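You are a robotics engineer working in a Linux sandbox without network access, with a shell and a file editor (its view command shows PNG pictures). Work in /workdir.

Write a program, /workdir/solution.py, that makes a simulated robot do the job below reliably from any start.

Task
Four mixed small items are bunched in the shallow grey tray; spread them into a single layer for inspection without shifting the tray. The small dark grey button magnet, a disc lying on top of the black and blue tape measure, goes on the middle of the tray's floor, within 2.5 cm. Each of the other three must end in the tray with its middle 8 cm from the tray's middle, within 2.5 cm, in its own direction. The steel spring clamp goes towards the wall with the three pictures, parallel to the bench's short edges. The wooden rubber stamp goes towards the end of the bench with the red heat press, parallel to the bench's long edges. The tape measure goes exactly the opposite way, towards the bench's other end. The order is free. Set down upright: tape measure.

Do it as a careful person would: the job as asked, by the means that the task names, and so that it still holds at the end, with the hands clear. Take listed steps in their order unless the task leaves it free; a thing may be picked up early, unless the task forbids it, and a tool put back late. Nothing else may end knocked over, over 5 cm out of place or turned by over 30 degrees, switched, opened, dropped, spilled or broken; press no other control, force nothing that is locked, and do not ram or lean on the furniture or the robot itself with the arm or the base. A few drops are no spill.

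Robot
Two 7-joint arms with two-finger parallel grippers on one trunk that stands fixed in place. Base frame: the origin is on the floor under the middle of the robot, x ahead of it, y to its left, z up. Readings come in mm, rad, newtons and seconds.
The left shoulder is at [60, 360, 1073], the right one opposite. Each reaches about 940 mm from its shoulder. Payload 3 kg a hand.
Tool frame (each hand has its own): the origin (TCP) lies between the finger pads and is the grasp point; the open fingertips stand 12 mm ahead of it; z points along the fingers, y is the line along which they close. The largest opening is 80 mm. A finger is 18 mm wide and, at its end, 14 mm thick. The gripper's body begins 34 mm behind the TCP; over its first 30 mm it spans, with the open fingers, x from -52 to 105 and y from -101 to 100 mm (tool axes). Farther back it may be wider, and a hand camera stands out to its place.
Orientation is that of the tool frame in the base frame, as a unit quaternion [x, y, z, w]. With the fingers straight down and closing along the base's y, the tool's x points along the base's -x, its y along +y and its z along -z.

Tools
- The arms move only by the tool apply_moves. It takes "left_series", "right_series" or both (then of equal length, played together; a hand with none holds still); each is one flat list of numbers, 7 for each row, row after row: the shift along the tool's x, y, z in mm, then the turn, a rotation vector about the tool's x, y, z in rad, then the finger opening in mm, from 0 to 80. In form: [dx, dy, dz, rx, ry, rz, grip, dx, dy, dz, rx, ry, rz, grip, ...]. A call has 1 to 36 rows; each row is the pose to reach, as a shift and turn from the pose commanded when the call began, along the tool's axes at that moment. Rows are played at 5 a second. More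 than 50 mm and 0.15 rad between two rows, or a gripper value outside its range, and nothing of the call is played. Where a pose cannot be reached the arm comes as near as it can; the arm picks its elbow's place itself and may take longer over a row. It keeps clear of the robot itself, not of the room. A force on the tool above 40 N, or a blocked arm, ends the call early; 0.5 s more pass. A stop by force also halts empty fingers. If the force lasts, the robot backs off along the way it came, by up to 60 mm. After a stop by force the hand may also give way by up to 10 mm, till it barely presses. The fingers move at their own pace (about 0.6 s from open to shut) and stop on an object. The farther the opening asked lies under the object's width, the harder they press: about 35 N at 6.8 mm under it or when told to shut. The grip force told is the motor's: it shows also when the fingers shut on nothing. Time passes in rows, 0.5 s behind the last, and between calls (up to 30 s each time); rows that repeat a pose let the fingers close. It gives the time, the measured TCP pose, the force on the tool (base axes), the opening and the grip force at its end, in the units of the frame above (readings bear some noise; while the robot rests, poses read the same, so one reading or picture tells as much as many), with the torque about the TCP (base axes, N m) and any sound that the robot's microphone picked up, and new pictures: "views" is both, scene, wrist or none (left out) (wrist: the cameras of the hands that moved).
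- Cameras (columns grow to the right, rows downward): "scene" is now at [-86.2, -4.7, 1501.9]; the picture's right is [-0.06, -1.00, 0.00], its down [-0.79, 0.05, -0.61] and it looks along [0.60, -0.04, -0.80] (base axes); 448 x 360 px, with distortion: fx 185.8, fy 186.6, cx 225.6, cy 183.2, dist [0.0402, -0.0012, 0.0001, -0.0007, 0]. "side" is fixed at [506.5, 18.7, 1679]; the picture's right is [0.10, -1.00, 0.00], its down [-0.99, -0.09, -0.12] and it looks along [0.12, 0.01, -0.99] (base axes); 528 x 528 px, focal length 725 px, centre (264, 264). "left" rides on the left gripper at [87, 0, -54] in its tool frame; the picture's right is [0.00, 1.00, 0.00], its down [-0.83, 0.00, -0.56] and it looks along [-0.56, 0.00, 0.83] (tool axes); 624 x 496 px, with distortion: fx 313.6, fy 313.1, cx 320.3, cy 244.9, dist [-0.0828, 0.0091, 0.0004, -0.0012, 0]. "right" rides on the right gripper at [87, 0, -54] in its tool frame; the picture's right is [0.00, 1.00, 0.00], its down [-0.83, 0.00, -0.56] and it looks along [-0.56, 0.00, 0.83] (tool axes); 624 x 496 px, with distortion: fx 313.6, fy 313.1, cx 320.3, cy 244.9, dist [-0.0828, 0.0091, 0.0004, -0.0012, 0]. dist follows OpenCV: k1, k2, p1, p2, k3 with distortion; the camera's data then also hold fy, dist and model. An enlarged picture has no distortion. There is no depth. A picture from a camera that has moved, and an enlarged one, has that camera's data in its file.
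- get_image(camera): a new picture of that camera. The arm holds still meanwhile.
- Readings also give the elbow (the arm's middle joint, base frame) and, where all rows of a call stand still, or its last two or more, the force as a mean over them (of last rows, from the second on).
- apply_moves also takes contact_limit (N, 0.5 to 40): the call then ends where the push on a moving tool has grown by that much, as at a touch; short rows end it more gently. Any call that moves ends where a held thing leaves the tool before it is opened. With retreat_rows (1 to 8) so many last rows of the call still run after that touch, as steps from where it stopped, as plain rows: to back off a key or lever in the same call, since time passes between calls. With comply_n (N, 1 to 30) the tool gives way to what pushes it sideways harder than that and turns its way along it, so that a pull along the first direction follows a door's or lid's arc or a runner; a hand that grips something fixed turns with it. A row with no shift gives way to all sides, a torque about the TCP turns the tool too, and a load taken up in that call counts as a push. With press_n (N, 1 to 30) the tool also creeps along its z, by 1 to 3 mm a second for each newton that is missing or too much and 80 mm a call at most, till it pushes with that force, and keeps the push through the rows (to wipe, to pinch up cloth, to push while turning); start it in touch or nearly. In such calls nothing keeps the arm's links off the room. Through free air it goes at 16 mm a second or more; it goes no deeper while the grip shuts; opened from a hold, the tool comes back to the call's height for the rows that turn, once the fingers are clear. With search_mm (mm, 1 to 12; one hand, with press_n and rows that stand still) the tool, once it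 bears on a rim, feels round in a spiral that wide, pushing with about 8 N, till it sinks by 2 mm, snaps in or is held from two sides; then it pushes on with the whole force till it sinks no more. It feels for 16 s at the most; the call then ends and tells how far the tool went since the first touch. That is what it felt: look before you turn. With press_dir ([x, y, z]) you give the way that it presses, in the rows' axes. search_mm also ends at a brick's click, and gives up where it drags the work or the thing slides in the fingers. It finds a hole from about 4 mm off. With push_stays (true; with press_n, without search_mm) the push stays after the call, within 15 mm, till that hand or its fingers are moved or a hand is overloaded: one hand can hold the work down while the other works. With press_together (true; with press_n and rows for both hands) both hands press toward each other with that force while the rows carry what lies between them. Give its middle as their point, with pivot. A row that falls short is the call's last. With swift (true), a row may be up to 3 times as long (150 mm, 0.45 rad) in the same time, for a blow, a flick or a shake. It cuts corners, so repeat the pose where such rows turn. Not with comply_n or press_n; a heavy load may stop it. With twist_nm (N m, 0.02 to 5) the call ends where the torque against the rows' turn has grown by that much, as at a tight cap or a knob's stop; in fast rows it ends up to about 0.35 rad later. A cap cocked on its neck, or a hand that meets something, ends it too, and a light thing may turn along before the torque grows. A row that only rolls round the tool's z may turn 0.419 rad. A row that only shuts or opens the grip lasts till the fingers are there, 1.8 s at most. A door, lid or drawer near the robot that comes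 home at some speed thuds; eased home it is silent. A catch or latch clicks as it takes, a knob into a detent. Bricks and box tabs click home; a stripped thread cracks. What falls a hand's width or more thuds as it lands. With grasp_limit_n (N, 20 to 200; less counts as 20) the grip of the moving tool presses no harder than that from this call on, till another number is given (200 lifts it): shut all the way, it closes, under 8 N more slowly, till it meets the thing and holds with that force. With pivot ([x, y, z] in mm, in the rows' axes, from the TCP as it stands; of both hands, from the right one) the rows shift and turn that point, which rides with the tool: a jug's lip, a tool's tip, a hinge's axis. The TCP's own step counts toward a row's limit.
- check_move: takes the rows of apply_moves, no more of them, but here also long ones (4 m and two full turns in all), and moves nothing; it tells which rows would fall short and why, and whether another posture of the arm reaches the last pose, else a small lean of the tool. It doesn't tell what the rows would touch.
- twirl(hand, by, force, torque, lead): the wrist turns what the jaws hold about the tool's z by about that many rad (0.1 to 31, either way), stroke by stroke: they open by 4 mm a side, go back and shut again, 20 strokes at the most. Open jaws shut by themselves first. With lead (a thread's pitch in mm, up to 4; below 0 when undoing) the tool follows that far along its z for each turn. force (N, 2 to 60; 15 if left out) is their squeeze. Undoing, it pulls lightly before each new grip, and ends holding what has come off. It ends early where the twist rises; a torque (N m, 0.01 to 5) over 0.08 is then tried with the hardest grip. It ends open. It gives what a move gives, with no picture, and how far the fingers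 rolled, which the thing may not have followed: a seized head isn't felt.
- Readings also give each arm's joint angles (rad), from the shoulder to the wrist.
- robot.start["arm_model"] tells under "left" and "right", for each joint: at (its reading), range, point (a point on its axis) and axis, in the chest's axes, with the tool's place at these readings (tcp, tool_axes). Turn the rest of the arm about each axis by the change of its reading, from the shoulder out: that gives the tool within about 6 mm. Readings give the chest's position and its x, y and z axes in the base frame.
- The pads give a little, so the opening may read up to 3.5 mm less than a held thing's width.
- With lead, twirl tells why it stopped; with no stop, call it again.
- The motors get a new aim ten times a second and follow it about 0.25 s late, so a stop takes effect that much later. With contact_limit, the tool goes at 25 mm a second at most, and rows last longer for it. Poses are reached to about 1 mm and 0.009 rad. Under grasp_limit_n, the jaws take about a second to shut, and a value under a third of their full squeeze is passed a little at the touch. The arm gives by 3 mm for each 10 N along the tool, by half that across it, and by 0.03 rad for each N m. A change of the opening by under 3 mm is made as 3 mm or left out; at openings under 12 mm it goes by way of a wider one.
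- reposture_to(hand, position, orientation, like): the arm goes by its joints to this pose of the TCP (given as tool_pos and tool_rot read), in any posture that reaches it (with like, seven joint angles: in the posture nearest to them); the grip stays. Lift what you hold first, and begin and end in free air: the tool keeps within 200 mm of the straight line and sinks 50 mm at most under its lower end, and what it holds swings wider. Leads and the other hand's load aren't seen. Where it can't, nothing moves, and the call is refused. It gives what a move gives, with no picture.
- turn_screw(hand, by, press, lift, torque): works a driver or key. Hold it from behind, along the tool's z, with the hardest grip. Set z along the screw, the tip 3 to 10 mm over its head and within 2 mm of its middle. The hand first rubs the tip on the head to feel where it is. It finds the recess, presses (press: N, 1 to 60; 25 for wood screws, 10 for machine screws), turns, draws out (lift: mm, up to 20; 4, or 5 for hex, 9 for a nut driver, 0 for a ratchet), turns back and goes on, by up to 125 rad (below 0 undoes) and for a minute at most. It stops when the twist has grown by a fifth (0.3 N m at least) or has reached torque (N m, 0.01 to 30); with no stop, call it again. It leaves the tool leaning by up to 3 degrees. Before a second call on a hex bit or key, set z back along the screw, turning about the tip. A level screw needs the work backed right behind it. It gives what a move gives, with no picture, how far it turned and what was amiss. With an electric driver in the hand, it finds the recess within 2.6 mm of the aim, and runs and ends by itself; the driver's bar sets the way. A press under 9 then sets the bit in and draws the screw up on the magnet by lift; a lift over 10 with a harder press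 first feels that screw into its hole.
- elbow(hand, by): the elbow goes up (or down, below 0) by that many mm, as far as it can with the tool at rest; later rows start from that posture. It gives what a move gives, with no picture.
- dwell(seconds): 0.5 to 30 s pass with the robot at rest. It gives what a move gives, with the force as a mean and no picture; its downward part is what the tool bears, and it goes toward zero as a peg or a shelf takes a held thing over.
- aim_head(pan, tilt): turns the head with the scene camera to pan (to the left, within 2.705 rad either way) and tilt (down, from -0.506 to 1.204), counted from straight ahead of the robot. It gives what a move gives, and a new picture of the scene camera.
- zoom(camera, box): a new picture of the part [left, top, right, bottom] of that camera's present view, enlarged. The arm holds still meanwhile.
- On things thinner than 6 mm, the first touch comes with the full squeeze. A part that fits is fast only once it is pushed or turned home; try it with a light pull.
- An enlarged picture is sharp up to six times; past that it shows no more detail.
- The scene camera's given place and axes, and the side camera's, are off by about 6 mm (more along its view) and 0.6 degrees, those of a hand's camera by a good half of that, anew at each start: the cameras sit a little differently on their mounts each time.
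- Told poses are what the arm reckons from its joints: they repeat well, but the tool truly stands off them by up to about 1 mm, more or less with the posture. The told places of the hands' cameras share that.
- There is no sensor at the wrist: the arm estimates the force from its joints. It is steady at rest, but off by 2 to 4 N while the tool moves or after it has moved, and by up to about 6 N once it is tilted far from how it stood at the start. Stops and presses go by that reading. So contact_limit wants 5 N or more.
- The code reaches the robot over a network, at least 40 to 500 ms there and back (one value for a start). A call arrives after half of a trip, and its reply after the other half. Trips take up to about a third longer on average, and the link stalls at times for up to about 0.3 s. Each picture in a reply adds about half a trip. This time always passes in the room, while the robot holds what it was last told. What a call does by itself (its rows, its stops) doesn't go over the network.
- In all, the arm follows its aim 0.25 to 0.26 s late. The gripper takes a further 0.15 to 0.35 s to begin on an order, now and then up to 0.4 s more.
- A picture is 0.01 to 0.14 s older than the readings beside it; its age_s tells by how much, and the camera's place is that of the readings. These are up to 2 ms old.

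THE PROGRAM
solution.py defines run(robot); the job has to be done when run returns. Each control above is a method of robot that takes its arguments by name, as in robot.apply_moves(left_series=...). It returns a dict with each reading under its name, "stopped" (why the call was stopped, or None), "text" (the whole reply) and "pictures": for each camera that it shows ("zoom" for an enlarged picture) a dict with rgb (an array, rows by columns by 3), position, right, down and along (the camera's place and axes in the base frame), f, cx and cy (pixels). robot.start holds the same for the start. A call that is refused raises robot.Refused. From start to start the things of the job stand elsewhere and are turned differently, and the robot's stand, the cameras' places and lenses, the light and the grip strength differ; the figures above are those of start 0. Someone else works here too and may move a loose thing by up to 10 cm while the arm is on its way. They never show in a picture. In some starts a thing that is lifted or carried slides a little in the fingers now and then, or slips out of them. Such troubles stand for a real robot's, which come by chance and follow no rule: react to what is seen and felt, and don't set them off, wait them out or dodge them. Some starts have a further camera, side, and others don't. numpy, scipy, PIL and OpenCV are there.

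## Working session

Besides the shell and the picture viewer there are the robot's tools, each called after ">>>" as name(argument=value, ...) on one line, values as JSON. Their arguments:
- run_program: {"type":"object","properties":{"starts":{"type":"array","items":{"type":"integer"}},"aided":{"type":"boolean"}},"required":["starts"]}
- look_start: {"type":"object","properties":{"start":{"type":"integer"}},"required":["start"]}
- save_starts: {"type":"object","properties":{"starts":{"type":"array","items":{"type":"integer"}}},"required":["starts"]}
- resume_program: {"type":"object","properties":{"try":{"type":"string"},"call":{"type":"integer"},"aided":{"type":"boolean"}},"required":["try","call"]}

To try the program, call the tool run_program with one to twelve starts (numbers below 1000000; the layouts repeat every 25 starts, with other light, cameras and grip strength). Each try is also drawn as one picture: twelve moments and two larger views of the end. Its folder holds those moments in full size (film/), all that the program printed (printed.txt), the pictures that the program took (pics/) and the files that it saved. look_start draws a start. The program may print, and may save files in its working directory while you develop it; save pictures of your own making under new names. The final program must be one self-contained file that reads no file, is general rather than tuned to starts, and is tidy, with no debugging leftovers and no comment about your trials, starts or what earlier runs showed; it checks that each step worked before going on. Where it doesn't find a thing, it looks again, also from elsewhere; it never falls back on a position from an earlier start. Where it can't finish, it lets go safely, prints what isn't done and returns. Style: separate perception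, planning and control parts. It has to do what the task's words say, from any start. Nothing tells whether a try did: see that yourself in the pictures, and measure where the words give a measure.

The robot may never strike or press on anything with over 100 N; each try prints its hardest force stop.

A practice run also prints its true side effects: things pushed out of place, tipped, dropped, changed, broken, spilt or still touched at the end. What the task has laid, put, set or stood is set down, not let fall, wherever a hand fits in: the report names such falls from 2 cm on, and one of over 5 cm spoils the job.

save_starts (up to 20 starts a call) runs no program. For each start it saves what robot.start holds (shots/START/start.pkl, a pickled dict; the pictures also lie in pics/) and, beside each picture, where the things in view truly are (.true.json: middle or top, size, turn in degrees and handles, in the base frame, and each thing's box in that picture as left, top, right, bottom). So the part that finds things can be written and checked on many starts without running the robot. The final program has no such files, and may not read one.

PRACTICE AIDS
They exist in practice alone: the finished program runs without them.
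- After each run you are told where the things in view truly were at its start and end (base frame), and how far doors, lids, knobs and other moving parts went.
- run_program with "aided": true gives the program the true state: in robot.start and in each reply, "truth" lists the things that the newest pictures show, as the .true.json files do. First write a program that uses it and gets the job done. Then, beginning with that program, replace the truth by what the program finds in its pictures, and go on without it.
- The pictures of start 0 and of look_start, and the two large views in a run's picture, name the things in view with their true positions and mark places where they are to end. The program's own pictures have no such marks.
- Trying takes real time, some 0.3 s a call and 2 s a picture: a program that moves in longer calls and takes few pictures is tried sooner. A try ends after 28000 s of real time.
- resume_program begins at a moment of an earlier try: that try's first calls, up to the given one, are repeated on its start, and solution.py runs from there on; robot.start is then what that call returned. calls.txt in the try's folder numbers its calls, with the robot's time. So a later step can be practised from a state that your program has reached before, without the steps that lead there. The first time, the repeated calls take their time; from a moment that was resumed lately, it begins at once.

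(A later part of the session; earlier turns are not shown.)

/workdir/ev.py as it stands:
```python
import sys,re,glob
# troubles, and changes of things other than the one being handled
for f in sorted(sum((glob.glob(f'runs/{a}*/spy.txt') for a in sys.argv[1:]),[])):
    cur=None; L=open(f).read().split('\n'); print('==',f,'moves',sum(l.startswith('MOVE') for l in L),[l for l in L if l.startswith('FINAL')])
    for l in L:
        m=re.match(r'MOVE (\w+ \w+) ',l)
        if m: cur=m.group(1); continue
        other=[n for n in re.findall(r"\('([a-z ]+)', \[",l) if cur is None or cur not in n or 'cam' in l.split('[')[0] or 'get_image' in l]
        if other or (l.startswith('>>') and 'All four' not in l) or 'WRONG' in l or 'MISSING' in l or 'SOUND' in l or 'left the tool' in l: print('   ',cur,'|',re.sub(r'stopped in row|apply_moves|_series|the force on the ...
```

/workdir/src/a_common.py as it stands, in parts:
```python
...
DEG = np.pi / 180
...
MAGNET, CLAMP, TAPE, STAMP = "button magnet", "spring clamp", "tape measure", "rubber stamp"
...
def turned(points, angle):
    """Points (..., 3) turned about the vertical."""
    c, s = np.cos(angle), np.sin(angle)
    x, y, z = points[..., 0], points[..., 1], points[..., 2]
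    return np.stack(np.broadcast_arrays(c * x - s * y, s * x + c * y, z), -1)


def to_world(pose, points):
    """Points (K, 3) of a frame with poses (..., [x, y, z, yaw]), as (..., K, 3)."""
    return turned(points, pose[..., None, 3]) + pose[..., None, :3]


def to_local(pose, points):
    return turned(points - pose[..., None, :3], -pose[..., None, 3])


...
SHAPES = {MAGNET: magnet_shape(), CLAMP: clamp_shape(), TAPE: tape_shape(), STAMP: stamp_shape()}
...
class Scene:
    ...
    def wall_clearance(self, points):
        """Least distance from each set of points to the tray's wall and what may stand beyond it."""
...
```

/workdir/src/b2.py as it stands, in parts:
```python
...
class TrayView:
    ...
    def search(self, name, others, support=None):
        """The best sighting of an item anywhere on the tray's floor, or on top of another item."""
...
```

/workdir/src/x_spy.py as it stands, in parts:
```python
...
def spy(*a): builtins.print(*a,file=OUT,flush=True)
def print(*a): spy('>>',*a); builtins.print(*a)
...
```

>>> run_program(starts=[300,301,302,303,304,305,306,307,308,320,323,324], aided=true)

```text
start 300: the program ran to its end; ended at 219 s after 111 calls; force stops 0; side effects: none; picture: runs/010_start300/film.png
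truly, at the start (base frame, mm): rubber stamp middle [705.0, 130.0, 803.0], turned -135.0 degrees; tray for finished work top [705.0, 45.0, 764.0], turned -135.0 degrees; steel spring clamp middle [669.0, 10.0, 773.0], turned -135.0 degrees; button magnet middle [624.0, 50.0, 833.0], turned -137.0 degrees; tape measure middle [623.0, 49.0, 797.0], turned -135.0 degrees; clamp arm middle [685.0, -6.0, 773.0], turned to 0.0 degrees (shut -32.0, open 0.0); tray for finished work middle [705.0, 45.0, 777.0], turned -135.0 degrees
truly, at the end (base frame, mm): rubber stamp middle [762.0, 101.0, 803.0], turned -134.0 degrees; tray for finished work top [705.0, 45.0, 764.0], turned -135.0 degrees; steel spring clamp middle [763.0, -14.0, 773.0], turned 46.0 degrees; button magnet middle [704.0, 45.0, 766.0], turned -137.0 degrees; tape measure middle [648.0, -10.0, 797.0], turned -44.0 degrees
truly, parts that move: clamp arm turns from -32 (shut) to 0 (open) degrees: 0 at the start, 0 to 0 on the way, 0 at the end
All four items lie at their places.

start 301: the program ran to its end; ended at 248 s after 121 calls; force stops 0; side effects: none; picture: runs/010_start301/film.png
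truly, at the start (base frame, mm): rubber stamp middle [785.0, 50.0, 803.0], turned -135.0 degrees; tray for finished work top [785.0, -35.0, 764.0], turned -135.0 degrees; steel spring clamp middle [749.0, -70.0, 773.0], turned -135.0 degrees; button magnet middle [704.0, -29.0, 833.0], turned -137.0 degrees; tape measure middle [703.0, -31.0, 797.0], turned -135.0 degrees; clamp arm middle [764.0, -85.0, 773.0], turned to 0.0 degrees (shut -32.0, open 0.0); tray for finished work middle [785.0, -35.0, 777.0], turned -135.0 degrees
truly, at the end (base frame, mm): rubber stamp middle [844.0, 22.0, 803.0], turned -135.0 degrees; tray for finished work top [786.0, -35.0, 764.0], turned -135.0 degrees; steel spring clamp middle [836.0, -83.0, 773.0], turned -165.0 degrees; button magnet middle [785.0, -36.0, 766.0], turned 103.0 degrees; tape measure middle [728.0, -94.0, 797.0], turned -134.0 degrees
truly, parts that move: clamp arm turns from -32 (shut) to 0 (open) degrees: 0 at the start, 0 to 0 on the way, 0 at the end
button magnet: the fingers closed to 0 mm, not 17; looking again
All four items lie at their places.

start 302: the program ran to its end; ended at 241 s after 110 calls; force stops 0; side effects: none; picture: runs/010_start302/film.png
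truly, at the start (base frame, mm): rubber stamp middle [659.0, 37.0, 803.0], turned -135.0 degrees; tray for finished work top [659.0, -48.0, 764.0], turned -135.0 degrees; steel spring clamp middle [623.0, -83.0, 773.0], turned -135.0 degrees; button magnet middle [578.0, -42.0, 833.0], turned -137.0 degrees; tape measure middle [577.0, -44.0, 797.0], turned -135.0 degrees; clamp arm middle [639.0, -98.0, 773.0], turned to 0.0 degrees (shut -32.0, open 0.0); tray for finished work middle [659.0, -48.0, 777.0], turned -135.0 degrees; press plug middle [965.0, 96.0, 814.0], turned 135.0 degrees
truly, at the end (base frame, mm): rubber stamp middle [715.0, 8.0, 803.0], turned -135.0 degrees; tray for finished work top [659.0, -48.0, 764.0], turned -135.0 degrees; steel spring clamp middle [712.0, -109.0, 773.0], turned 29.0 degrees; button magnet middle [659.0, -47.0, 766.0], turned -138.0 degrees; tape measure middle [603.0, -104.0, 797.0], turned 163.0 degrees
truly, parts that move: clamp arm turns from -32 (shut) to 0 (open) degrees: 0 at the start, 0 to 0 on the way, 0 at the end
All four items lie at their places.

start 303: the program ran to its end; ended at 232 s after 110 calls; force stops 0; side effects: none; picture: runs/010_start303/film.png
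truly, at the start (base frame, mm): rubber stamp middle [689.0, 138.0, 803.0], turned -135.0 degrees; tray for finished work top [689.0, 53.0, 764.0], turned -135.0 degrees; steel spring clamp middle [654.0, 18.0, 773.0], turned -135.0 degrees; button magnet middle [609.0, 59.0, 833.0], turned -137.0 degrees; tape measure middle [608.0, 57.0, 797.0], turned -135.0 degrees; clamp arm middle [669.0, 3.0, 773.0], turned to 0.0 degrees (shut -32.0, open 0.0); tray for finished work middle [689.0, 53.0, 777.0], turned -135.0 degrees; sunset transfer middle [958.0, -286.0, 760.0], its own corners [[981.0, -146.0, 760.0], [821.0, -323.0, 760.0], [936.0, -426.0, 760.0], [1095.0, -249.0, 760.0]], 100% lying open
truly, at the end (base frame, mm): rubber stamp middle [745.0, 110.0, 803.0], turned -135.0 degrees; tray for finished work top [689.0, 53.0, 764.0], turned -135.0 degrees; steel spring clamp middle [749.0, -3.0, 773.0], turned 76.0 degrees; button magnet middle [689.0, 53.0, 766.0], turned -168.0 degrees; tape measure middle [633.0, -4.0, 797.0], turned -46.0 degrees
truly, parts that move: clamp arm turns from -32 (shut) to 0 (open) degrees: 0 at the start, 0 to 0 on the way, 0 at the end
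All four items lie at their places.

start 304: the program ran to its end; ended at 200 s after 95 calls; force stops 0; side effects: none; picture: runs/010_start304/film.png
truly, at the start (base frame, mm): rubber stamp middle [687.0, 148.0, 803.0], turned -135.0 degrees; tray for finished work top [687.0, 63.0, 764.0], turned -135.0 degrees; steel spring clamp middle [651.0, 28.0, 773.0], turned -135.0 degrees; button magnet middle [606.0, 69.0, 833.0], turned -137.0 degrees; tape measure middle [605.0, 67.0, 797.0], turned -135.0 degrees; clamp arm middle [666.0, 13.0, 773.0], turned to 0.0 degrees (shut -32.0, open 0.0); tray for finished work middle [687.0, 63.0, 777.0], turned -135.0 degrees
truly, at the end (base frame, mm): rubber stamp middle [744.0, 120.0, 803.0], turned -135.0 degrees; tray for finished work top [687.0, 63.0, 764.0], turned -135.0 degrees; steel spring clamp middle [748.0, 9.0, 773.0], turned 76.0 degrees; button magnet middle [696.0, 73.0, 766.0], turned -138.0 degrees; tape measure middle [629.0, 8.0, 797.0], turned -46.0 degrees
truly, parts that move: clamp arm turns from -32 (shut) to 0 (open) degrees: 0 at the start, 0 to 0 on the way, 0 at the end
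All four items lie at their places.

start 305: the program ran to its end; ended at 316 s after 161 calls; force stops 0; side effects: none; picture: runs/010_start305/film.png
truly, at the start (base frame, mm): rubber stamp middle [706.0, 13.0, 803.0], turned -135.0 degrees; tray for finished work top [706.0, -71.0, 764.0], turned -135.0 degrees; steel spring clamp middle [671.0, -106.0, 773.0], turned -135.0 degrees; button magnet middle [625.0, -66.0, 833.0], turned -137.0 degrees; tape measure middle [625.0, -68.0, 797.0], turned -135.0 degrees; tray for finished work middle [706.0, -71.0, 777.0], turned -135.0 degrees; clamp arm middle [686.0, -122.0, 773.0], turned to 0.0 degrees (shut -32.0, open 0.0)
truly, at the end (base frame, mm): rubber stamp middle [764.0, -14.0, 803.0], turned -45.0 degrees; tray for finished work top [707.0, -71.0, 764.0], turned -135.0 degrees; steel spring clamp middle [763.0, -132.0, 773.0], turned 31.0 degrees; button magnet middle [707.0, -70.0, 766.0], turned -137.0 degrees; tape measure middle [650.0, -128.0, 797.0], turned -136.0 degrees
truly, parts that move: clamp arm turns from -32 (shut) to 0 (open) degrees: 0 at the start, 0 to 0 on the way, 0 at the end
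tape measure: something lies where it was to go; looking again
spring clamp: something lies where it was to go; looking again
All four items lie at their places.

start 306: the program ran to its end; ended at 210 s after 111 calls; force stops 0; side effects: none; picture: runs/010_start306/film.png
truly, at the start (base frame, mm): rubber stamp middle [686.0, 148.0, 803.0], turned -135.0 degrees; tray for finished work top [686.0, 64.0, 764.0], turned -135.0 degrees; steel spring clamp middle [650.0, 29.0, 773.0], turned -135.0 degrees; button magnet middle [605.0, 69.0, 833.0], turned -137.0 degrees; tape measure middle [604.0, 67.0, 797.0], turned -135.0 degrees; clamp arm middle [665.0, 13.0, 773.0], turned to 0.0 degrees (shut -32.0, open 0.0); tray for finished work middle [686.0, 64.0, 777.0], turned -135.0 degrees
truly, at the end (base frame, mm): rubber stamp middle [743.0, 120.0, 803.0], turned -135.0 degrees; tray for finished work top [686.0, 63.0, 764.0], turned -135.0 degrees; steel spring clamp middle [747.0, 8.0, 773.0], turned 75.0 degrees; button magnet middle [685.0, 63.0, 766.0], turned -138.0 degrees; tape measure middle [628.0, 9.0, 797.0], turned -45.0 degrees
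truly, parts that move: clamp arm turns from -32 (shut) to 0 (open) degrees: 0 at the start, 0 to 0 on the way, 0 at the end
All four items lie at their places.

start 307: the program ran to its end; ended at 173 s after 87 calls; force stops 0; side effects: none; picture: runs/010_start307/film.png
truly, at the start (base frame, mm): rubber stamp middle [675.0, 160.0, 803.0], turned -135.0 degrees; tray for finished work top [675.0, 75.0, 764.0], turned -135.0 degrees; steel spring clamp middle [639.0, 40.0, 773.0], turned -135.0 degrees; button magnet middle [594.0, 81.0, 833.0], turned -137.0 degrees; tape measure middle [593.0, 79.0, 797.0], turned -135.0 degrees; clamp arm middle [654.0, 25.0, 773.0], turned to 0.0 degrees (shut -32.0, open 0.0); tray for finished work middle [675.0, 75.0, 777.0], turned -135.0 degrees
truly, at the end (base frame, mm): rubber stamp middle [731.0, 130.0, 803.0], turned -134.0 degrees; tray for finished work top [675.0, 75.0, 764.0], turned -135.0 degrees; steel spring clamp middle [735.0, 18.0, 773.0], turned 81.0 degrees; button magnet middle [676.0, 77.0, 766.0], turned -138.0 degrees; tape measure middle [619.0, 19.0, 797.0], turned -135.0 degrees
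truly, parts that move: clamp arm turns from -32 (shut) to 0 (open) degrees: 0 at the start, 0 to 0 on the way, 0 at the end
All four items lie at their places.

start 308: the program ran to its end; ended at 248 s after 113 calls; force stops 0; side effects: none; picture: runs/010_start308/film.png
truly, at the start (base frame, mm): rubber stamp middle [674.0, 52.0, 803.0], turned -135.0 degrees; tray for finished work top [674.0, -33.0, 764.0], turned -135.0 degrees; steel spring clamp middle [638.0, -68.0, 773.0], turned -135.0 degrees; button magnet middle [593.0, -27.0, 833.0], turned -137.0 degrees; tape measure middle [592.0, -29.0, 797.0], turned -135.0 degrees; clamp arm middle [653.0, -83.0, 773.0], turned to 0.0 degrees (shut -32.0, open 0.0); tray for finished work middle [674.0, -33.0, 777.0], turned -135.0 degrees; sunset transfer middle [958.0, -357.0, 760.0], its own corners [[981.0, -217.0, 760.0], [821.0, -394.0, 760.0], [936.0, -497.0, 760.0], [1095.0, -320.0, 760.0]], 100% lying open; press plug middle [1001.0, 131.0, 814.0], turned 135.0 degrees
truly, at the end (base frame, mm): rubber stamp middle [730.0, 23.0, 803.0], turned -135.0 degrees; tray for finished work top [674.0, -33.0, 764.0], turned -135.0 degrees; steel spring clamp middle [727.0, -94.0, 773.0], turned 30.0 degrees; button magnet middle [672.0, -32.0, 766.0], turned -140.0 degrees; tape measure middle [615.0, -87.0, 797.0], turned 161.0 degrees
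truly, parts that move: clamp arm turns from -32 (shut) to 0 (open) degrees: 0 at the start, 0 to 0 on the way, 0 at the end
All four items lie at their places.

start 320: the program ran to its end; ended at 232 s after 109 calls; force stops 0; side effects: none; picture: runs/010_start320/film.png
truly, at the start (base frame, mm): rubber stamp middle [777.0, 155.0, 804.0], turned -135.0 degrees; tray for finished work top [777.0, 70.0, 765.0], turned -135.0 degrees; steel spring clamp middle [741.0, 35.0, 774.0], turned -135.0 degrees; button magnet middle [696.0, 77.0, 834.0], turned -139.0 degrees; tape measure middle [695.0, 74.0, 798.0], turned -135.0 degrees; clamp arm middle [757.0, 20.0, 774.0], turned to 0.0 degrees (shut -32.0, open 0.0); tray for finished work middle [777.0, 70.0, 779.0], turned -135.0 degrees
truly, at the end (base frame, mm): rubber stamp middle [835.0, 127.0, 805.0], turned -135.0 degrees; tray for finished work top [778.0, 70.0, 765.0], turned -135.0 degrees; steel spring clamp middle [827.0, 22.0, 774.0], turned -165.0 degrees; button magnet middle [778.0, 70.0, 768.0], turned -123.0 degrees; tape measure middle [723.0, 14.0, 798.0], turned -165.0 degrees
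truly, parts that move: clamp arm turns from -32 (shut) to 0 (open) degrees: 0 at the start, 0 to 0 on the way, 0 at the end
All four items lie at their places.

start 323: the program ran to its end; ended at 205 s after 111 calls; force stops 0; side effects: none; picture: runs/010_start323/film.png
truly, at the start (base frame, mm): rubber stamp middle [798.0, 37.0, 803.0], turned -135.0 degrees; tray for finished work top [798.0, -48.0, 764.0], turned -135.0 degrees; steel spring clamp middle [762.0, -83.0, 773.0], turned -135.0 degrees; button magnet middle [717.0, -42.0, 833.0], turned -137.0 degrees; tape measure middle [716.0, -44.0, 797.0], turned -135.0 degrees; clamp arm middle [777.0, -98.0, 773.0], turned to 0.0 degrees (shut -32.0, open 0.0); tray for finished work middle [798.0, -48.0, 777.0], turned -135.0 degrees
truly, at the end (base frame, mm): rubber stamp middle [855.0, 9.0, 803.0], turned -135.0 degrees; tray for finished work top [798.0, -48.0, 764.0], turned -135.0 degrees; steel spring clamp middle [846.0, -97.0, 773.0], turned -165.0 degrees; button magnet middle [797.0, -48.0, 766.0], turned -157.0 degrees; tape measure middle [739.0, -104.0, 797.0], turned -134.0 degrees
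truly, parts that move: clamp arm turns from -32 (shut) to 0 (open) degrees: 0 at the start, 0 to 0 on the way, 0 at the end
All four items lie at their places.

start 324: the program ran to its end; ended at 229 s after 110 calls; force stops 0; side effects: none; picture: runs/010_start324/film.png
truly, at the start (base frame, mm): rubber stamp middle [798.0, 37.0, 803.0], turned -135.0 degrees; tray for finished work top [798.0, -48.0, 764.0], turned -135.0 degrees; steel spring clamp middle [762.0, -83.0, 773.0], turned -135.0 degrees; button magnet middle [717.0, -42.0, 833.0], turned -137.0 degrees; tape measure middle [716.0, -44.0, 797.0], turned -135.0 degrees; clamp arm middle [777.0, -98.0, 773.0], turned to 0.0 degrees (shut -32.0, open 0.0); tray for finished work middle [798.0, -48.0, 777.0], turned -135.0 degrees
truly, at the end (base frame, mm): rubber stamp middle [854.0, 8.0, 803.0], turned -135.0 degrees; tray for finished work top [798.0, -48.0, 764.0], turned -135.0 degrees; steel spring clamp middle [847.0, -97.0, 773.0], turned -165.0 degrees; button magnet middle [794.0, -49.0, 766.0], turned -152.0 degrees; tape measure middle [740.0, -105.0, 797.0], turned -136.0 degrees
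truly, parts that move: clamp arm turns from -32 (shut) to 0 (open) degrees: 0 at the start, 0 to 0 on the way, 0 at the end
All four items lie at their places.
```

```bash
cd /workdir && python3 ev.py 010; cat runs/010_start305/spy.txt | cut -c1-260
```

```text
== runs/010_start300/spy.txt moves 6 ["FINAL {' stamp': (0.7, 0), ' clamp': (2.8, 0), 'magnet': (1.0, 0), 'easure': (1.6, 1)}"]
== runs/010_start301/spy.txt moves 7 ["FINAL {' stamp': (1.5, 0), ' clamp': (10.8, 0), 'magnet': (1.4, 0), 'easure': (2.8, 1)}"]
    button magnet | >> button magnet: the fingers closed to 0 mm, not 17; looking again
== runs/010_start302/spy.txt moves 6 ["FINAL {' stamp': (0.8, 0), ' clamp': (5.7, 0), 'magnet': (1.0, 0), 'easure': (0.8, 1)}"]
    button magnet | #27 t=63.8  right [[577.4, -40.8, 843.5]] [16.0]  [('tape measure', [576.0, -42.0, 797.0], -136.0, 1)]
== runs/010_start303/spy.txt moves 6 ["FINAL {' stamp': (0.7, 0), ' clamp': (3.5, 0), 'magnet': (0.0, 0), 'easure': (0.7, 1)}"]
== runs/010_start304/spy.txt moves 5 ["FINAL {' stamp': (0.6, 0), ' clamp': (5.1, 0), 'magnet': (13.5, 0), 'easure': (2.1, 1)}"]
== runs/010_start305/spy.txt moves 9 ["FINAL {' stamp': (0.6, 0), ' clamp': (4.5, 0), 'magnet': (1.0, 0), 'easure': (0.6, 1)}"]
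    tape measure | >> tape measure: something lies where it was to go; looking again
    spring clamp | >> spring clamp: something lies where it was to go; looking again
== runs/010_start306/spy.txt moves 6 ["FINAL {' stamp': (0.6, 0), ' clamp': (4.7, 0), 'magnet': (1.0, 0), 'easure': (2.9, 1)}"]
== runs/010_start307/spy.txt moves 4 ["FINAL {' stamp': (1.7, 0), ' clamp': (3.5, 0), 'magnet': (2.2, 0), 'easure': (0.8, 1)}"]
    None | #13 t=29.1  left contact_limit [[707.0, 44.6, 795.0]] [16.6]  [('steel spring clamp', [719.0, 62.0, 773.0], 171.0, 0)]
== runs/010_start308/spy.txt moves 6 ["FINAL {' stamp': (0.8, 0), ' clamp': (5.7, 0), 'magnet': (2.2, 0), 'easure': (3.5, 1)}"]
== runs/010_start320/spy.txt moves 6 ["FINAL {' stamp': (0.6, 0), ' clamp': (11.4, 0), 'magnet': (0.0, 0), 'easure': (1.7, 0)}"]
== runs/010_start323/spy.txt moves 6 ["FINAL {' stamp': (0.6, 0), ' clamp': (11.4, 0), 'magnet': (1.0, 0), 'easure': (2.5, 1)}"]
== runs/010_start324/spy.txt moves 6 ["FINAL {' stamp': (0.8, 0), ' clamp': (10.7, 0), 'magnet': (4.1, 0), 'easure': (1.5, 1)}"]
  calibrated [707.23 -69.91 760.55   0.78] [-0.56 -2.51 14.05  0.39 -0.04 -0.07] [706.0, -71.0, 764.0]
  survey #11 [' stamp 1.5,2.0', ' clamp 0.0,0.0', 'magnet 1.3,1.9', 'easure 0.3,2.6'] miss {' stamp': 63.3, 'easure': 66.2, ' clamp': 95.1, 'magnet': 81.3}
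     #15 t=30.5 apply_moves right_series contact_limit [[749.7, -112.7, 776.1]] [16.0] stopped in row 5 (right hand): the force on the tool changed by as much as  []
     #16 t=32.2 apply_moves right_series contact_limit [[749.5, -112.7, 776.1]] [16.0] stopped in row 6 (right hand): the force on the tool changed by as much as  []
  calibrated [706.9  -69.98 764.1    0.78] [-0.69 -2.24 10.56  0.31 -0.02 -0.1 ] [706.0, -71.0, 764.0]
  survey #20 [' stamp 1.3,2.1', ' clamp -0.0,0.3', 'magnet 1.0,1.8', 'easure -0.1,2.6'] miss {' stamp': 63.3, 'easure': 66.3, ' clamp': 95.0, 'magnet': 81.3}
MOVE rubber stamp right park pick [707.  15. 825.] place [782.   4. 825.] head 303>393 pitch 8 lift 12 cost 2.45 stretch [58. 24.]
  refit rubber stamp edges 0.67 visible 1.00 colour 1.09
  aimed [-0.8  0.8 -0.   0. ]
     #25 t=52.4 apply_moves right_series [[706.8, 15.7, 825.6]] [29.8]  [('rubber stamp', [708.0, 14.0, 803.0], -135.0, 0)]
     #26 t=53.6 apply_moves right_series [[706.6, 15.6, 836.8]] [29.8]  [('rubber stamp', [707.0, 14.0, 814.0], -135.0, 0)]
     #27 t=58.8 apply_moves right_series contact_limit [[781.3, 3.7, 836.9]] [29.6]  [('rubber stamp', [782.0, 6.0, 813.0], -47.0, 7)]
     #28 t=59.8 apply_moves right_series contact_limit [[782.0, 3.9, 830.1]] [29.6]  [('rubber stamp', [782.0, 6.0, 806.0], -46.0, 6)]
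     #29 t=61.3 apply_moves right_series contact_limit [[782.2, 4.2, 830.1]] [29.6] stopped in row 4 (right hand): the force on the tool changed by as much as  []
     #30 t=63.3 apply_moves right_series contact_limit [[782.1, 4.7, 829.8]] [29.6] stopped in row 7 (right hand): the force on the tool changed by as much as  []
     #31 t=64.8 apply_moves right_series [[782.1, 4.7, 829.8]] [37.6]  [('rubber stamp', [782.0, 8.0, 803.0], -46.0, 0)]
  survey #35 [' stamp 2.1,3.5', ' clamp -0.4,0.1', 'magnet -0.3,1.9', 'easure -0.3,2.4'] miss {' stamp': 32.4, 'easure': 66.1, ' clamp': 95.1, 'magnet': 81.4}
MOVE button magnet right park pick [626. -64. 843.] place [718. -38. 776.] head 225>225 pitch 0 lift 12 cost 1.92 stretch [168.  69.]
  refit button magnet edges 0.68 visible 1.00 colour 0.76
  aimed [ 1.7 -0.9 -0.   0. ]
     #40 t=86.1 apply_moves right_series contact_limit [[627.5, -64.8, 843.3]] [26.2] stopped in row 6 (right hand): the force on the tool changed by as much as  []
     #43 t=88.7 apply_moves right_series [[627.4, -65.2, 854.4]] [16.0]  [('button magnet', [626.0, -67.0, 844.0], -137.0, 7)]
     #44 t=93.3 apply_moves right_series contact_limit [[717.6, -38.3, 854.2]] [16.0]  [('button magnet', [716.0, -40.0, 844.0], -137.0, 7)]
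     #45 t=97.7 apply_moves right_series contact_limit [[717.4, -37.8, 781.9]] [16.0]  [('button magnet', [716.0, -39.0, 772.0], -137.0, 7)]
     #46 t=99.4 apply_moves right_series contact_limit [[717.7, -37.6, 777.7]] [16.0] stopped in row 6 (right hand): the force on the tool changed by as much as  [('button magnet', [716.0, -39.0, 767.0], -137.0, 6)]
     #47 t=100.6 apply_moves right_series [[717.6, -37.9, 777.6]] [24.0]  [('button magnet', [716.0, -40.0, 766.0], -137.0, 0)]
  survey #51 [' stamp 1.9,3.1', ' clamp 0.0,0.3', 'magnet 0.9,1.2', 'easure -0.3,1.4'] miss {' stamp': 32.1, 'easure': 66.3, ' clamp': 94.6, 'magnet': 33.1}
MOVE tape measure right park pick [625. -66. 810.] place [675.   4. 810.] head 225>225 pitch 0 lift 12 cost 2.26 stretch [167.  90.]
  refit tape measure edges 0.92 visible 1.00 colour 1.02
  aimed [ 2.6 -0.5  0.   0.2]
     #57 t=116.9 apply_moves right_series [[628.3, -66.1, 821.8]] [32.0]  [('tape measure', [626.0, -69.0, 808.0], -135.0, 0)]
     #58 t=120.9 apply_moves right_series contact_limit [[674.3, 4.7, 821.7]] [32.0]  [('tape measure', [669.0, -1.0, 797.0], -135.0, 1)]
     #59 t=122.0 apply_moves right_series contact_limit [[674.8, 5.1, 822.1]] [32.0] stopped in row 2 (right hand): the force on the tool changed by as much as  []
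     #60 t=123.6 apply_moves right_series contact_limit [[674.6, 5.1, 822.3]] [32.0] stopped in row 5 (right hand): the force on the tool changed by as much as  []
     #61 t=127.8 apply_moves right_series contact_limit [[627.6, -67.1, 822.0]] [32.0]  [('tape measure', [622.0, -73.0, 798.0], -135.0, 0)]
     #62 t=128.8 apply_moves right_series contact_limit [[627.5, -67.0, 822.0]] [32.0] stopped in row 2 (right hand): the force on the tool changed by as much as  []
     #63 t=130.6 apply_moves right_series contact_limit [[628.2, -66.4, 822.1]] [32.0] stopped in row 6 (right hand): the force on the tool changed by as much as  []
>> tape measure: something lies where it was to go; looking again
  survey #68 [' stamp 2.0,2.5', ' clamp 0.2,-0.4', 'magnet 1.1,0.8', 'easure 0.3,1.1'] miss {' stamp': 31.9, 'easure': 62.5, ' clamp': 94.7, 'magnet': 33.1}
MOVE tape measure right park pick [621. -72. 810.] place [675.   4. 810.] head 225>225 pitch 0 lift 12 cost 2.28 stretch [173.  90.]
  refit tape measure edges 0.93 visible 1.00 colour 1.02
  aimed [ 2.1 -0.3  0.   0.4]
     #74 t=147.8 apply_moves right_series [[623.0, -72.8, 821.7]] [32.0]  [('tape measure', [622.0, -74.0, 809.0], -135.0, 0)]
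     #75 t=152.1 apply_moves right_series contact_limit [[675.7, 4.1, 821.7]] [32.0]  [('tape measure', [675.0, 3.0, 809.0], -135.0, 0)]
     #76 t=153.1 apply_moves right_series contact_limit [[674.9, 3.5, 815.3]] [32.0]  [('tape measure', [674.0, 2.0, 803.0], -135.0, 0)]
     #77 t=155.4 apply_moves right_series contact_limit [[675.2, 3.8, 810.0]] [32.0] stopped in row 8 (right hand): the force on the tool changed by as much as  [('tape measure', [674.0, 2.0, 797.0], -135.0, 0)]
  survey #82 [' stamp 2.2,2.5', ' clamp 0.2,-0.3', 'magnet 1.3,0.8', 'easure 1.8,2.3'] miss {' stamp': 31.9, 'easure': 133.9, ' clamp': 94.8, 'magnet': 33.1}
MOVE spring clamp right goal pick [ 680. -113.  779.] place [ 756. -123.  779.] head 225>390 pitch 8 lift 12 cost 1.73 stretch [108.  91.]
  refit spring clamp edges 0.83 visible 1.00 colour 1.14
  aimed [ 0.6 -0.5  0.   0.1]
     #87 t=170.5 apply_moves right_series [[680.7, -113.6, 778.9]] [25.7]  [('steel spring clamp', [672.0, -108.0, 773.0], -134.0, 0)]
     #88 t=171.7 apply_moves right_series [[680.2, -114.0, 791.6]] [25.7]  [('steel spring clamp', [672.0, -108.0, 786.0], -134.0, 1)]
     #89 t=179.5 apply_moves right_series contact_limit [[746.0, -122.1, 791.8]] [24.1]  [('steel spring clamp', [756.0, -132.0, 773.0], 7.0, 0)]
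     #90 t=181.3 apply_moves right_series contact_limit [[755.5, -123.0, 791.8]] [24.1]  [('steel spring clamp', [768.0, -128.0, 773.0], 30.0, 0)]
     #91 t=182.4 apply_moves right_series contact_limit [[755.4, -123.0, 791.8]] [24.1] stopped in row 2 (right hand): the force on the tool changed by as much as  []
     #92 t=184.2 apply_moves right_series contact_limit [[756.3, -123.0, 792.1]] [24.1] stopped in row 6 (right hand): the force on the tool changed by as much as  []
     #93 t=192.1 apply_moves right_series contact_limit [[689.9, -114.9, 791.7]] [24.1]  [('steel spring clamp', [677.0, -119.0, 773.0], -111.0, 0)]
     #94 t=193.9 apply_moves right_series contact_limit [[680.8, -112.8, 791.7]] [24.1]  [('steel spring clamp', [668.0, -111.0, 773.0], -135.0, 0)]
     #95 t=194.9 apply_moves right_series contact_limit [[680.5, -112.6, 791.6]] [24.1] stopped in row 2 (right hand): the force on the tool changed by as much as  []
     #96 t=196.6 apply_moves right_series contact_limit [[681.2, -112.8, 791.5]] [24.1] stopped in row 5 (right hand): the force on the tool changed by as much as  []
>> spring clamp: something lies where it was to go; looking again
  survey #101 [' stamp 2.0,2.9', ' clamp 0.2,0.4', 'magnet 0.1,1.1', 'easure 1.7,2.7'] miss {' stamp': 31.9, 'easure': 134.0, ' clamp': 97.6, 'magnet': 33.0}
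MOVE spring clamp right goal pick [ 676. -118.  779.] place [ 756. -123.  779.] head 225>390 pitch 8 lift 12 cost 1.75 stretch [113.  91.]
  refit spring clamp edges 0.83 visible 1.00 colour 1.14
  aimed [ 0.4 -1.1  0.   0. ]
     #107 t=212.8 apply_moves right_series [[675.5, -118.6, 790.4]] [25.7]  [('steel spring clamp', [667.0, -113.0, 784.0], -134.0, 0)]
     #108 t=220.6 apply_moves right_series contact_limit [[744.8, -122.6, 790.6]] [25.7]  [('steel spring clamp', [748.0, -133.0, 784.0], 7.0, 0)]
     #109 t=222.4 apply_moves right_series contact_limit [[755.7, -122.9, 791.5]] [25.7]  [('steel spring clamp', [763.0, -131.0, 785.0], 31.0, 1)]
     #110 t=223.4 apply_moves right_series contact_limit [[756.9, -122.9, 784.3]] [25.7]  [('steel spring clamp', [764.0, -132.0, 778.0], 31.0, 1)]
     #111 t=225.4 apply_moves right_series contact_limit [[756.5, -123.2, 779.7]] [25.7] stopped in row 7 (right hand): the force on the tool changed by as much as  [('steel spring clamp', [763.0, -132.0, 773.0], 31.0, 1)]
  survey #116 [' stamp 1.8,3.5', ' clamp 1.0,1.5', 'magnet -0.2,1.8', 'easure 0.7,2.3'] miss {' stamp': 31.4, 'easure': 132.6, ' clamp': 6.7, 'magnet': 32.8}
MOVE button magnet right goal pick [718. -38. 777.] place [708. -70. 777.] head 165>165 pitch 5 lift 12 cost 0.71 stretch [56. 77.]
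  refit button magnet edges 1.00 visible 1.00 colour 1.17
  aimed [-0.  -1.5 -0.   0. ]
     #121 t=248.7 apply_moves right_series contact_limit [[718.6, -39.5, 776.9]] [25.7] stopped in row 8 (right hand): the force on the tool changed by as much as  []
     #124 t=251.2 apply_moves right_series [[717.8, -39.9, 788.7]] [16.2]  [('button magnet', [717.0, -40.0, 778.0], -137.0, 0)]
     #125 t=253.2 apply_moves right_series contact_limit [[708.3, -70.2, 788.3]] [16.2]  [('button magnet', [708.0, -70.0, 778.0], -137.0, 0)]
     #126 t=254.2 apply_moves right_series contact_limit [[707.2, -69.8, 782.1]] [16.2]  [('button magnet', [707.0, -70.0, 772.0], -137.0, 1)]
     #127 t=256.2 apply_moves right_series contact_limit [[708.0, -69.6, 776.9]] [16.2] stopped in row 7 (right hand): the force on the tool changed by as much as  [('button magnet', [707.0, -70.0, 766.0], -137.0, 0)]
  survey #132 [' stamp 3.0,3.7', ' clamp 1.1,0.9', 'magnet 0.7,1.2', 'easure 0.5,1.7'] miss {' stamp': 32.9, 'easure': 132.5, ' clamp': 6.6, 'magnet': 1.5}
MOVE tape measure right goal pick [675.   4. 810.] place [ 651. -127.  810.] head 224>224 pitch 0 lift 12 cost 0.58 stretch [ 90. 169.]
  refit tape measure edges 0.91 visible 1.00 colour 1.03
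  aimed [ 2.2 -0.3  0.   0.7]
     #138 t=274.7 apply_moves right_series [[676.7, 3.0, 821.7]] [32.0]  [('tape measure', [675.0, 1.0, 809.0], -136.0, 0)]
     #139 t=280.7 apply_moves right_series contact_limit [[650.8, -126.3, 822.4]] [32.0]  [('tape measure', [649.0, -128.0, 810.0], -136.0, 0)]
     #140 t=281.7 apply_moves right_series contact_limit [[650.4, -126.8, 814.9]] [32.0]  [('tape measure', [649.0, -128.0, 803.0], -136.0, 0)]
     #141 t=283.8 apply_moves right_series contact_limit [[651.4, -127.0, 810.0]] [32.0] stopped in row 7 (right hand): the force on the tool changed by as much as  [('tape measure', [650.0, -129.0, 798.0], -136.0, 0)]
  survey #146 [' stamp 1.0,2.4', ' clamp 0.5,1.1', 'magnet 0.3,1.1', 'easure 0.2,0.2'] miss {' stamp': 31.2, 'easure': 0.9, ' clamp': 6.9, 'magnet': 1.6}
MOVE rubber stamp right goal pick [784.   9. 825.] place [763. -14. 825.] head 197>197 pitch -15 lift 12 cost 0.17 stretch [40. 69.]
  refit rubber stamp edges 0.60 visible 1.00 colour 0.97
  aimed [-1.  -2.5 -0.   0. ]
     #152 t=299.9 apply_moves right_series [[784.1, 6.9, 836.8]] [29.9]  [('rubber stamp', [784.0, 7.0, 815.0], -46.0, 0)]
     #153 t=301.7 apply_moves right_series contact_limit [[763.0, -14.1, 837.1]] [29.9]  [('rubber stamp', [763.0, -14.0, 815.0], -45.0, 0)]
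     #154 t=302.6 apply_moves right_series contact_limit [[763.4, -14.2, 830.0]] [29.9]  [('rubber stamp', [763.0, -14.0, 809.0], -45.0, 1)]
     #155 t=305.0 apply_moves right_series contact_limit [[763.7, -13.6, 824.7]] [29.9] stopped in row 8 (right hand): the force on the tool changed by as much as  [('rubber stamp', [763.0, -14.0, 803.0], -45.0, 0)]
  survey #160 [' stamp 0.3,1.6', ' clamp 0.7,1.0', 'magnet 0.6,1.4', 'easure 0.7,0.1'] miss {' stamp': 1.5, 'easure': 1.2, ' clamp': 6.8, 'magnet': 1.8}
>> All four items lie at their places.
FINAL {' stamp': (0.6, 0), ' clamp': (4.5, 0), 'magnet': (1.0, 0), 'easure': (0.6, 1)}
```

View /workdir/runs/010_start305/film.png

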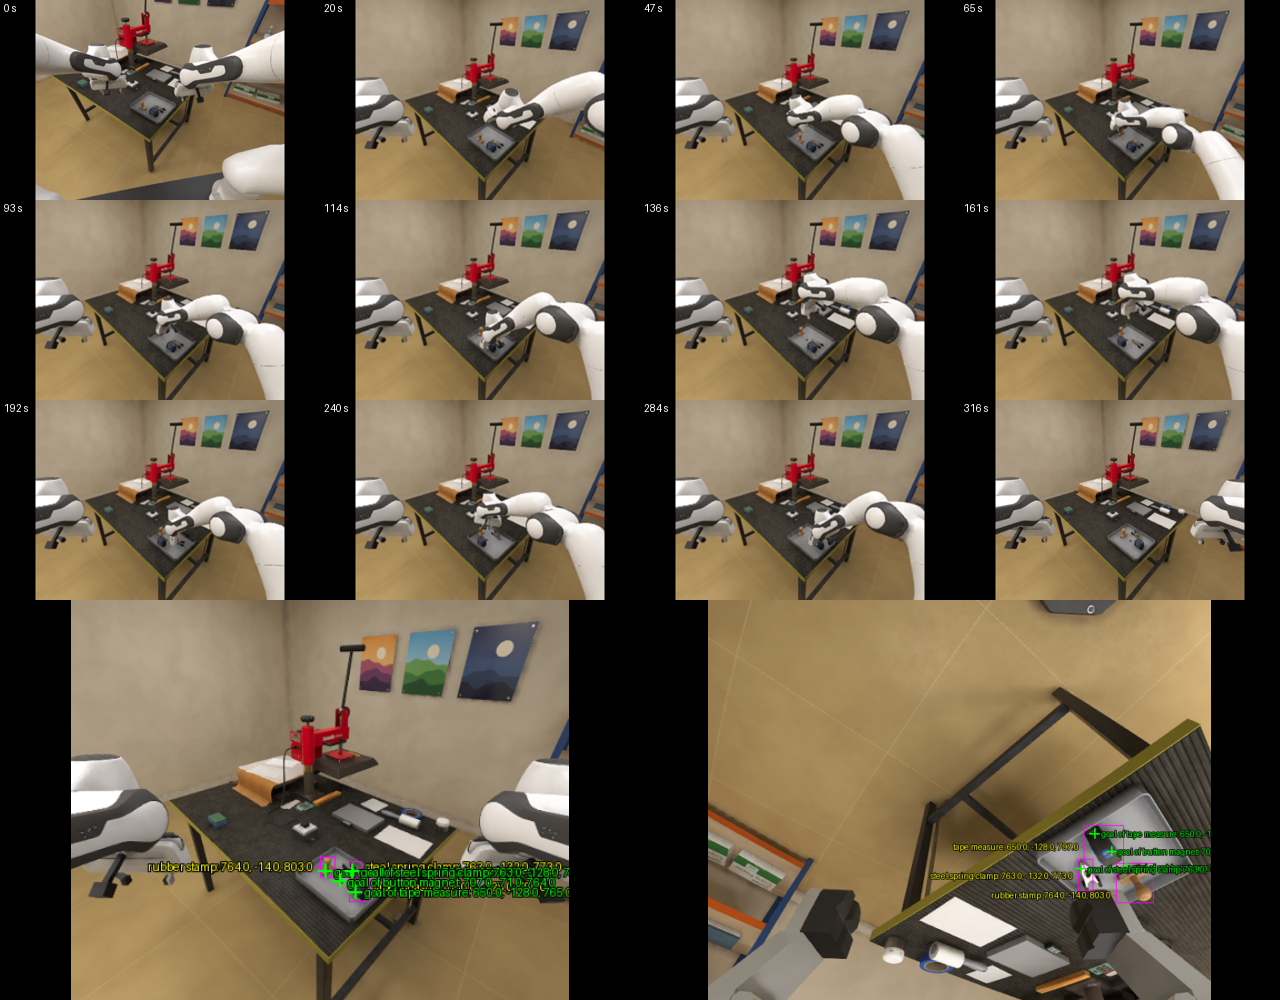

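```bash
cd /workdir && cat tplan.py; for d in runs/008_start108 runs/008_start7 runs/009_start212 runs/009_start219 runs/010_start301 runs/010_start307; do echo == $d; head -1 $d/spy.txt | cut -c1-60; grep -n -B4 -A1 "closed to 0" $d/spy.txt | cut -c1-220; done; head -8 runs/010_start307/spy.txt | cut -c1-250
```

```text
import sys,time,pickle,json,glob
exec(open('src/a_common.py').read()); exec(open('src/c_planning.py').read())
def scene0(x,y):
    tray=np.array([x,y,764,-135*DEG])
    sc=Scene(tray,{STAMP:45*DEG,TAPE:-135*DEG,CLAMP:-45*DEG})
    for n,p,s in ((STAMP,(-60,-60,0),None),(CLAMP,(50,10.5,0),None),(TAPE,(55,-60.5,0),None),(MAGNET,(53,-61.5,66.5),TAPE)):
        sc.items[n]=Item(n,SHAPES[n],np.append(to_world(tray,np.array([p],float))[0],tray[3]),s)
    return sc
st=pickle.load(open('shots/0/start.pkl','rb'))
R={h:Reach(st,h) for h in HANDS}
def simulate(sc,verbose=True):
    P=Planner(R); hand=None
    for k in range(12):
        waiting=[n for n,i in sc.items.items() if sc.miss(i)>GOAL_LIMIT or i.support]
        if not waiting: return k
        t=time.time(); m=P.next_move(sc,waiting,hand)
        if m is None: print('  STUCK',waiting); return -1
        hand=m.hand; it=m.item
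        new=np.append(to_world(m.place[:4],to_local(m.pick[:4],it.pose[None,:3]))[0],it.pose[3]+m.place[3]-m.pick[3])
        sc.items[it.name]=Item(it.name,it.shape,new)
        if verbose: print('  %-14s %-5s %s to %s turn %4.0f head %4.0f pitch %3.0f lift %2.0f cost %.2f miss %.1f stretch %.0f/%.0f wrist %.0f/%.0f  %.1fs'%(it.name,m.hand,'park' if m.parks else 'goal',np.round(to_local(sc.tray,new[None,:3])[0]),(m.place[3]-m.pick[3])/DEG,m.pick[3]/DEG,m.pick[4]/DEG,m.lift,m.cost,sc.miss(sc.items[it.name]),R[hand].margins(m.pick)[0],R[hand].margins(m.place)[0],R[hand].margins(m.pick)[1]/DEG,R[hand].margins(m.place)[1]/DEG,time.time()-t))
    return -2
if __name__=='__main__':
    for h in HANDS:
        r=R[h]; print(r.length,r.setback,r.offset,r.mid_turn/DEG,r.half_turn/DEG)
        for hd in (180,90,270,0): print(h,hd,r.margins(np.array([*st[h+'_tool_pos'],hd*DEG,0.]))[1]/DEG, r.unwound(np.array([*st[h+'_tool_pos'],hd*DEG,0.]))[3]/DEG)
    for xy in [(705,45),(610,-97),(805,-56),(777,70),(780,40),(787,-108)]:
        print(xy); simulate(scene0(*xy))
== runs/008_start108
  calibrated [674.79 -33.68 764.64   0.78] [ 1.94  0.49 -7.0
== runs/008_start7
  calibrated [674.77  75.1  769.9    0.78] [-2.72 -0.15  8.3
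== runs/009_start212
  calibrated [608.42 -96.05 764.04   0.79] [-1.68 -1.44  1.9
24-MOVE spring clamp right goal pick [ 580. -138.  779.] place [ 657. -149.  779.] head 225>390 pitch 8 lift 26 cost 2.01 stretch [208. 192.]
25-  refit spring clamp edges 0.81 visible 0.98 colour 1.13
26-  aimed [ 0.  -0.2  0.  -0.1]
27-     #53 t=110.1 apply_moves right_series contact_limit [[580.4, -138.3, 779.1]] [37.2]  [('steel spring clamp', [509.0, -103.0, 773.0], -117.0, 0)]
28:>> spring clamp: the fingers closed to 0 mm, not 24; looking again
29-  survey #60 [' stamp -1.6,1.9', ' clamp -2.3,0.5', 'magnet -1.7,1.2', 'easure -1.0,1.3'] miss {' stamp': 63.3, 'easure': 169.7, ' clamp': 166.1, 'magnet': 14.6}
== runs/009_start219
  calibrated [638.32  40.24 765.25   0.79] [ 2.65 -2.87  4.2
46-  refit button magnet edges 1.00 visible 1.00 colour 1.48
47-  aimed [ 0.4  1.2 -0.   0. ]
48-     #87 t=213.9 apply_moves left_series contact_limit [[701.6, 84.6, 787.3]] [26.1]  [('button magnet', [635.0, 15.0, 766.0], -168.0, 0)]
49-     #89 t=217.5 apply_moves left_series contact_limit [[701.8, 84.8, 777.0]] [26.1] stopped in row 7 (left hand): the force on the tool changed by as much as w []
50:>> button magnet: the fingers closed to 0 mm, not 17; looking again
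51-  survey #96 [' stamp -0.5,0.9', ' clamp 0.3,1.2', 'magnet 0.4,0.2', 'easure -0.2,0.2'] miss {' stamp': 63.1, 'easure': 63.6, ' clamp': 7.4, 'magnet': 25.7}
== runs/010_start301
  calibrated [785.02 -34.6  764.65   0.79] [-2.51 -1.62 -2.4
42-  refit button magnet edges 0.96 visible 1.00 colour 1.65
43-  aimed [ 0.3 -0.3 -0.   0. ]
44-     #81 t=164.5 apply_moves right_series contact_limit [[773.3, -152.1, 786.4]] [25.6]  [('button magnet', [688.0, -106.0, 766.0], -137.0, 0)]
45-     #83 t=167.9 apply_moves right_series contact_limit [[773.4, -152.4, 777.0]] [25.6] stopped in row 8 (right hand): the force on the tool changed by as much as  []
46:>> button magnet: the fingers closed to 0 mm, not 17; looking again
47-  survey #90 [' stamp 0.7,1.6', ' clamp 0.7,0.5', 'magnet 0.1,0.7', 'easure 0.3,0.1'] miss {' stamp': 3.7, 'easure': 116.9, ' clamp': 9.7, 'magnet': 119.8}
== runs/010_start307
  calibrated [675.44  76.16 762.62   0.78] [ 2.14  0.69  5.5
  calibrated [675.44  76.16 762.62   0.78] [ 2.14  0.69  5.53 -0.34  0.18  0.05] [675.0, 75.0, 764.0]
  survey #11 [' stamp 0.9,1.3', ' clamp 0.6,1.1', 'magnet 0.5,1.6', 'easure 0.8,2.1'] miss {' stamp': 63.5, 'easure': 66.0, ' clamp': 94.9, 'magnet': 81.4}
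     #13 t=29.1 apply_moves left_series contact_limit [[707.0, 44.6, 795.0]] [16.6]  [('steel spring clamp', [719.0, 62.0, 773.0], 171.0, 0)]
     #14 t=30.2 apply_moves left_series contact_limit [[707.4, 44.7, 794.9]] [16.6] stopped in row 2 (left hand): the force on the tool changed by as much as w []
     #15 t=32.0 apply_moves left_series contact_limit [[708.3, 44.4, 795.0]] [16.8] stopped in row 6 (left hand): the force on the tool changed by as much as w []
  survey #19 [' stamp 1.0,1.2', ' clamp 0.5,1.4', 'magnet 0.6,1.6', 'easure 0.7,2.2'] miss {' stamp': 63.3, 'easure': 66.0, ' clamp': 44.6, 'magnet': 81.3}
     #23 t=47.8 apply_moves left_series contact_limit [[749.7, 108.0, 777.0]] [16.1] stopped in row 5 (left hand): the force on the tool changed by as much as w []
     #24 t=49.4 apply_moves left_series contact_limit [[749.6, 108.0, 776.9]] [16.1] stopped in row 5 (left hand): the force on the tool changed by as much as w []
```

```bash
cd /workdir && cat > moved.py <<'E'
import re,glob,sys,numpy as np
exec(open('src/a_common.py').read())
TN={'rubber stamp':STAMP,'steel spring clamp':CLAMP,'button magnet':MAGNET,'tape measure':TAPE}
for f in sorted(glob.glob('runs/*/spy.txt')):
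    L=open(f).read().split('\n'); tray=None; last={}; cur=None
    for l in L:
        m=re.search(r'calibrated .*\[([-\d., ]+)\]$',l)
        if m: tray=np.array(eval(m.group(1))+(-135*DEG,))
        m=re.match(r'MOVE (\w+ \w+) ',l)
        if m: cur=m.group(1)
        m=re.match(r'\s+#(\d+) t=\S+ .*?\[\[(.*?)\]\] \[(.*?)\].*?(\[\(.*\)\])$',l)
        if m and tray is not None:
            tool=np.array(eval(m.group(2))); op=float(m.group(3))
            for n,c,yaw,tilt in eval(m.group(4)):
                if n not in TN: continue
                d=np.linalg.norm(np.array(c[:2])-tool[:2])
                if d>20:
                    p=np.array([*c,yaw*DEG]); 
                    if TN[n]==CLAMP: p[:3]+=turned(np.array([1.3,10.4,0]),p[3])
                    p[2]=tray[2]
                    sc=Scene(tray,{}); print(f.split('/')[1],m.group(1),cur,'|',n,'local',np.round(to_local(tray,p[None,:3])[0,:2]),'yaw',round(yaw+135),'tilt',tilt,'d %.0f'%d,'toolz %.0f'%(tool[2]-tray[2]),'wall %.0f'%sc.wall_clearance(to_world(p,SHAPES[TN[n]].sole)))
E
python3 moved.py; grep -n "closed to" runs/00[0-8]*/printed.txt | head -20
```

```text
009_start209 106 rubber stamp | steel spring clamp local [ 5. 74.] yaw 180 tilt 0 d 121 toolz 62 wall 18
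009_start212 53 spring clamp | steel spring clamp local [ 74. -57.] yaw 18 tilt 0 d 80 toolz 15 wall 16
009_start219 87 button magnet | button magnet local [21. 15.] yaw -33 tilt 0 d 96 toolz 23 wall 89
010_start301 81 button magnet | button magnet local [119. -18.] yaw -2 tilt 0 d 97 toolz 22 wall 14
010_start307 13 None | steel spring clamp local [-13.  45.] yaw 306 tilt 0 d 21 toolz 31 wall 24
runs/007_start108/printed.txt:1:   TROUBLE the fingers closed to 0 mm, not 24
```

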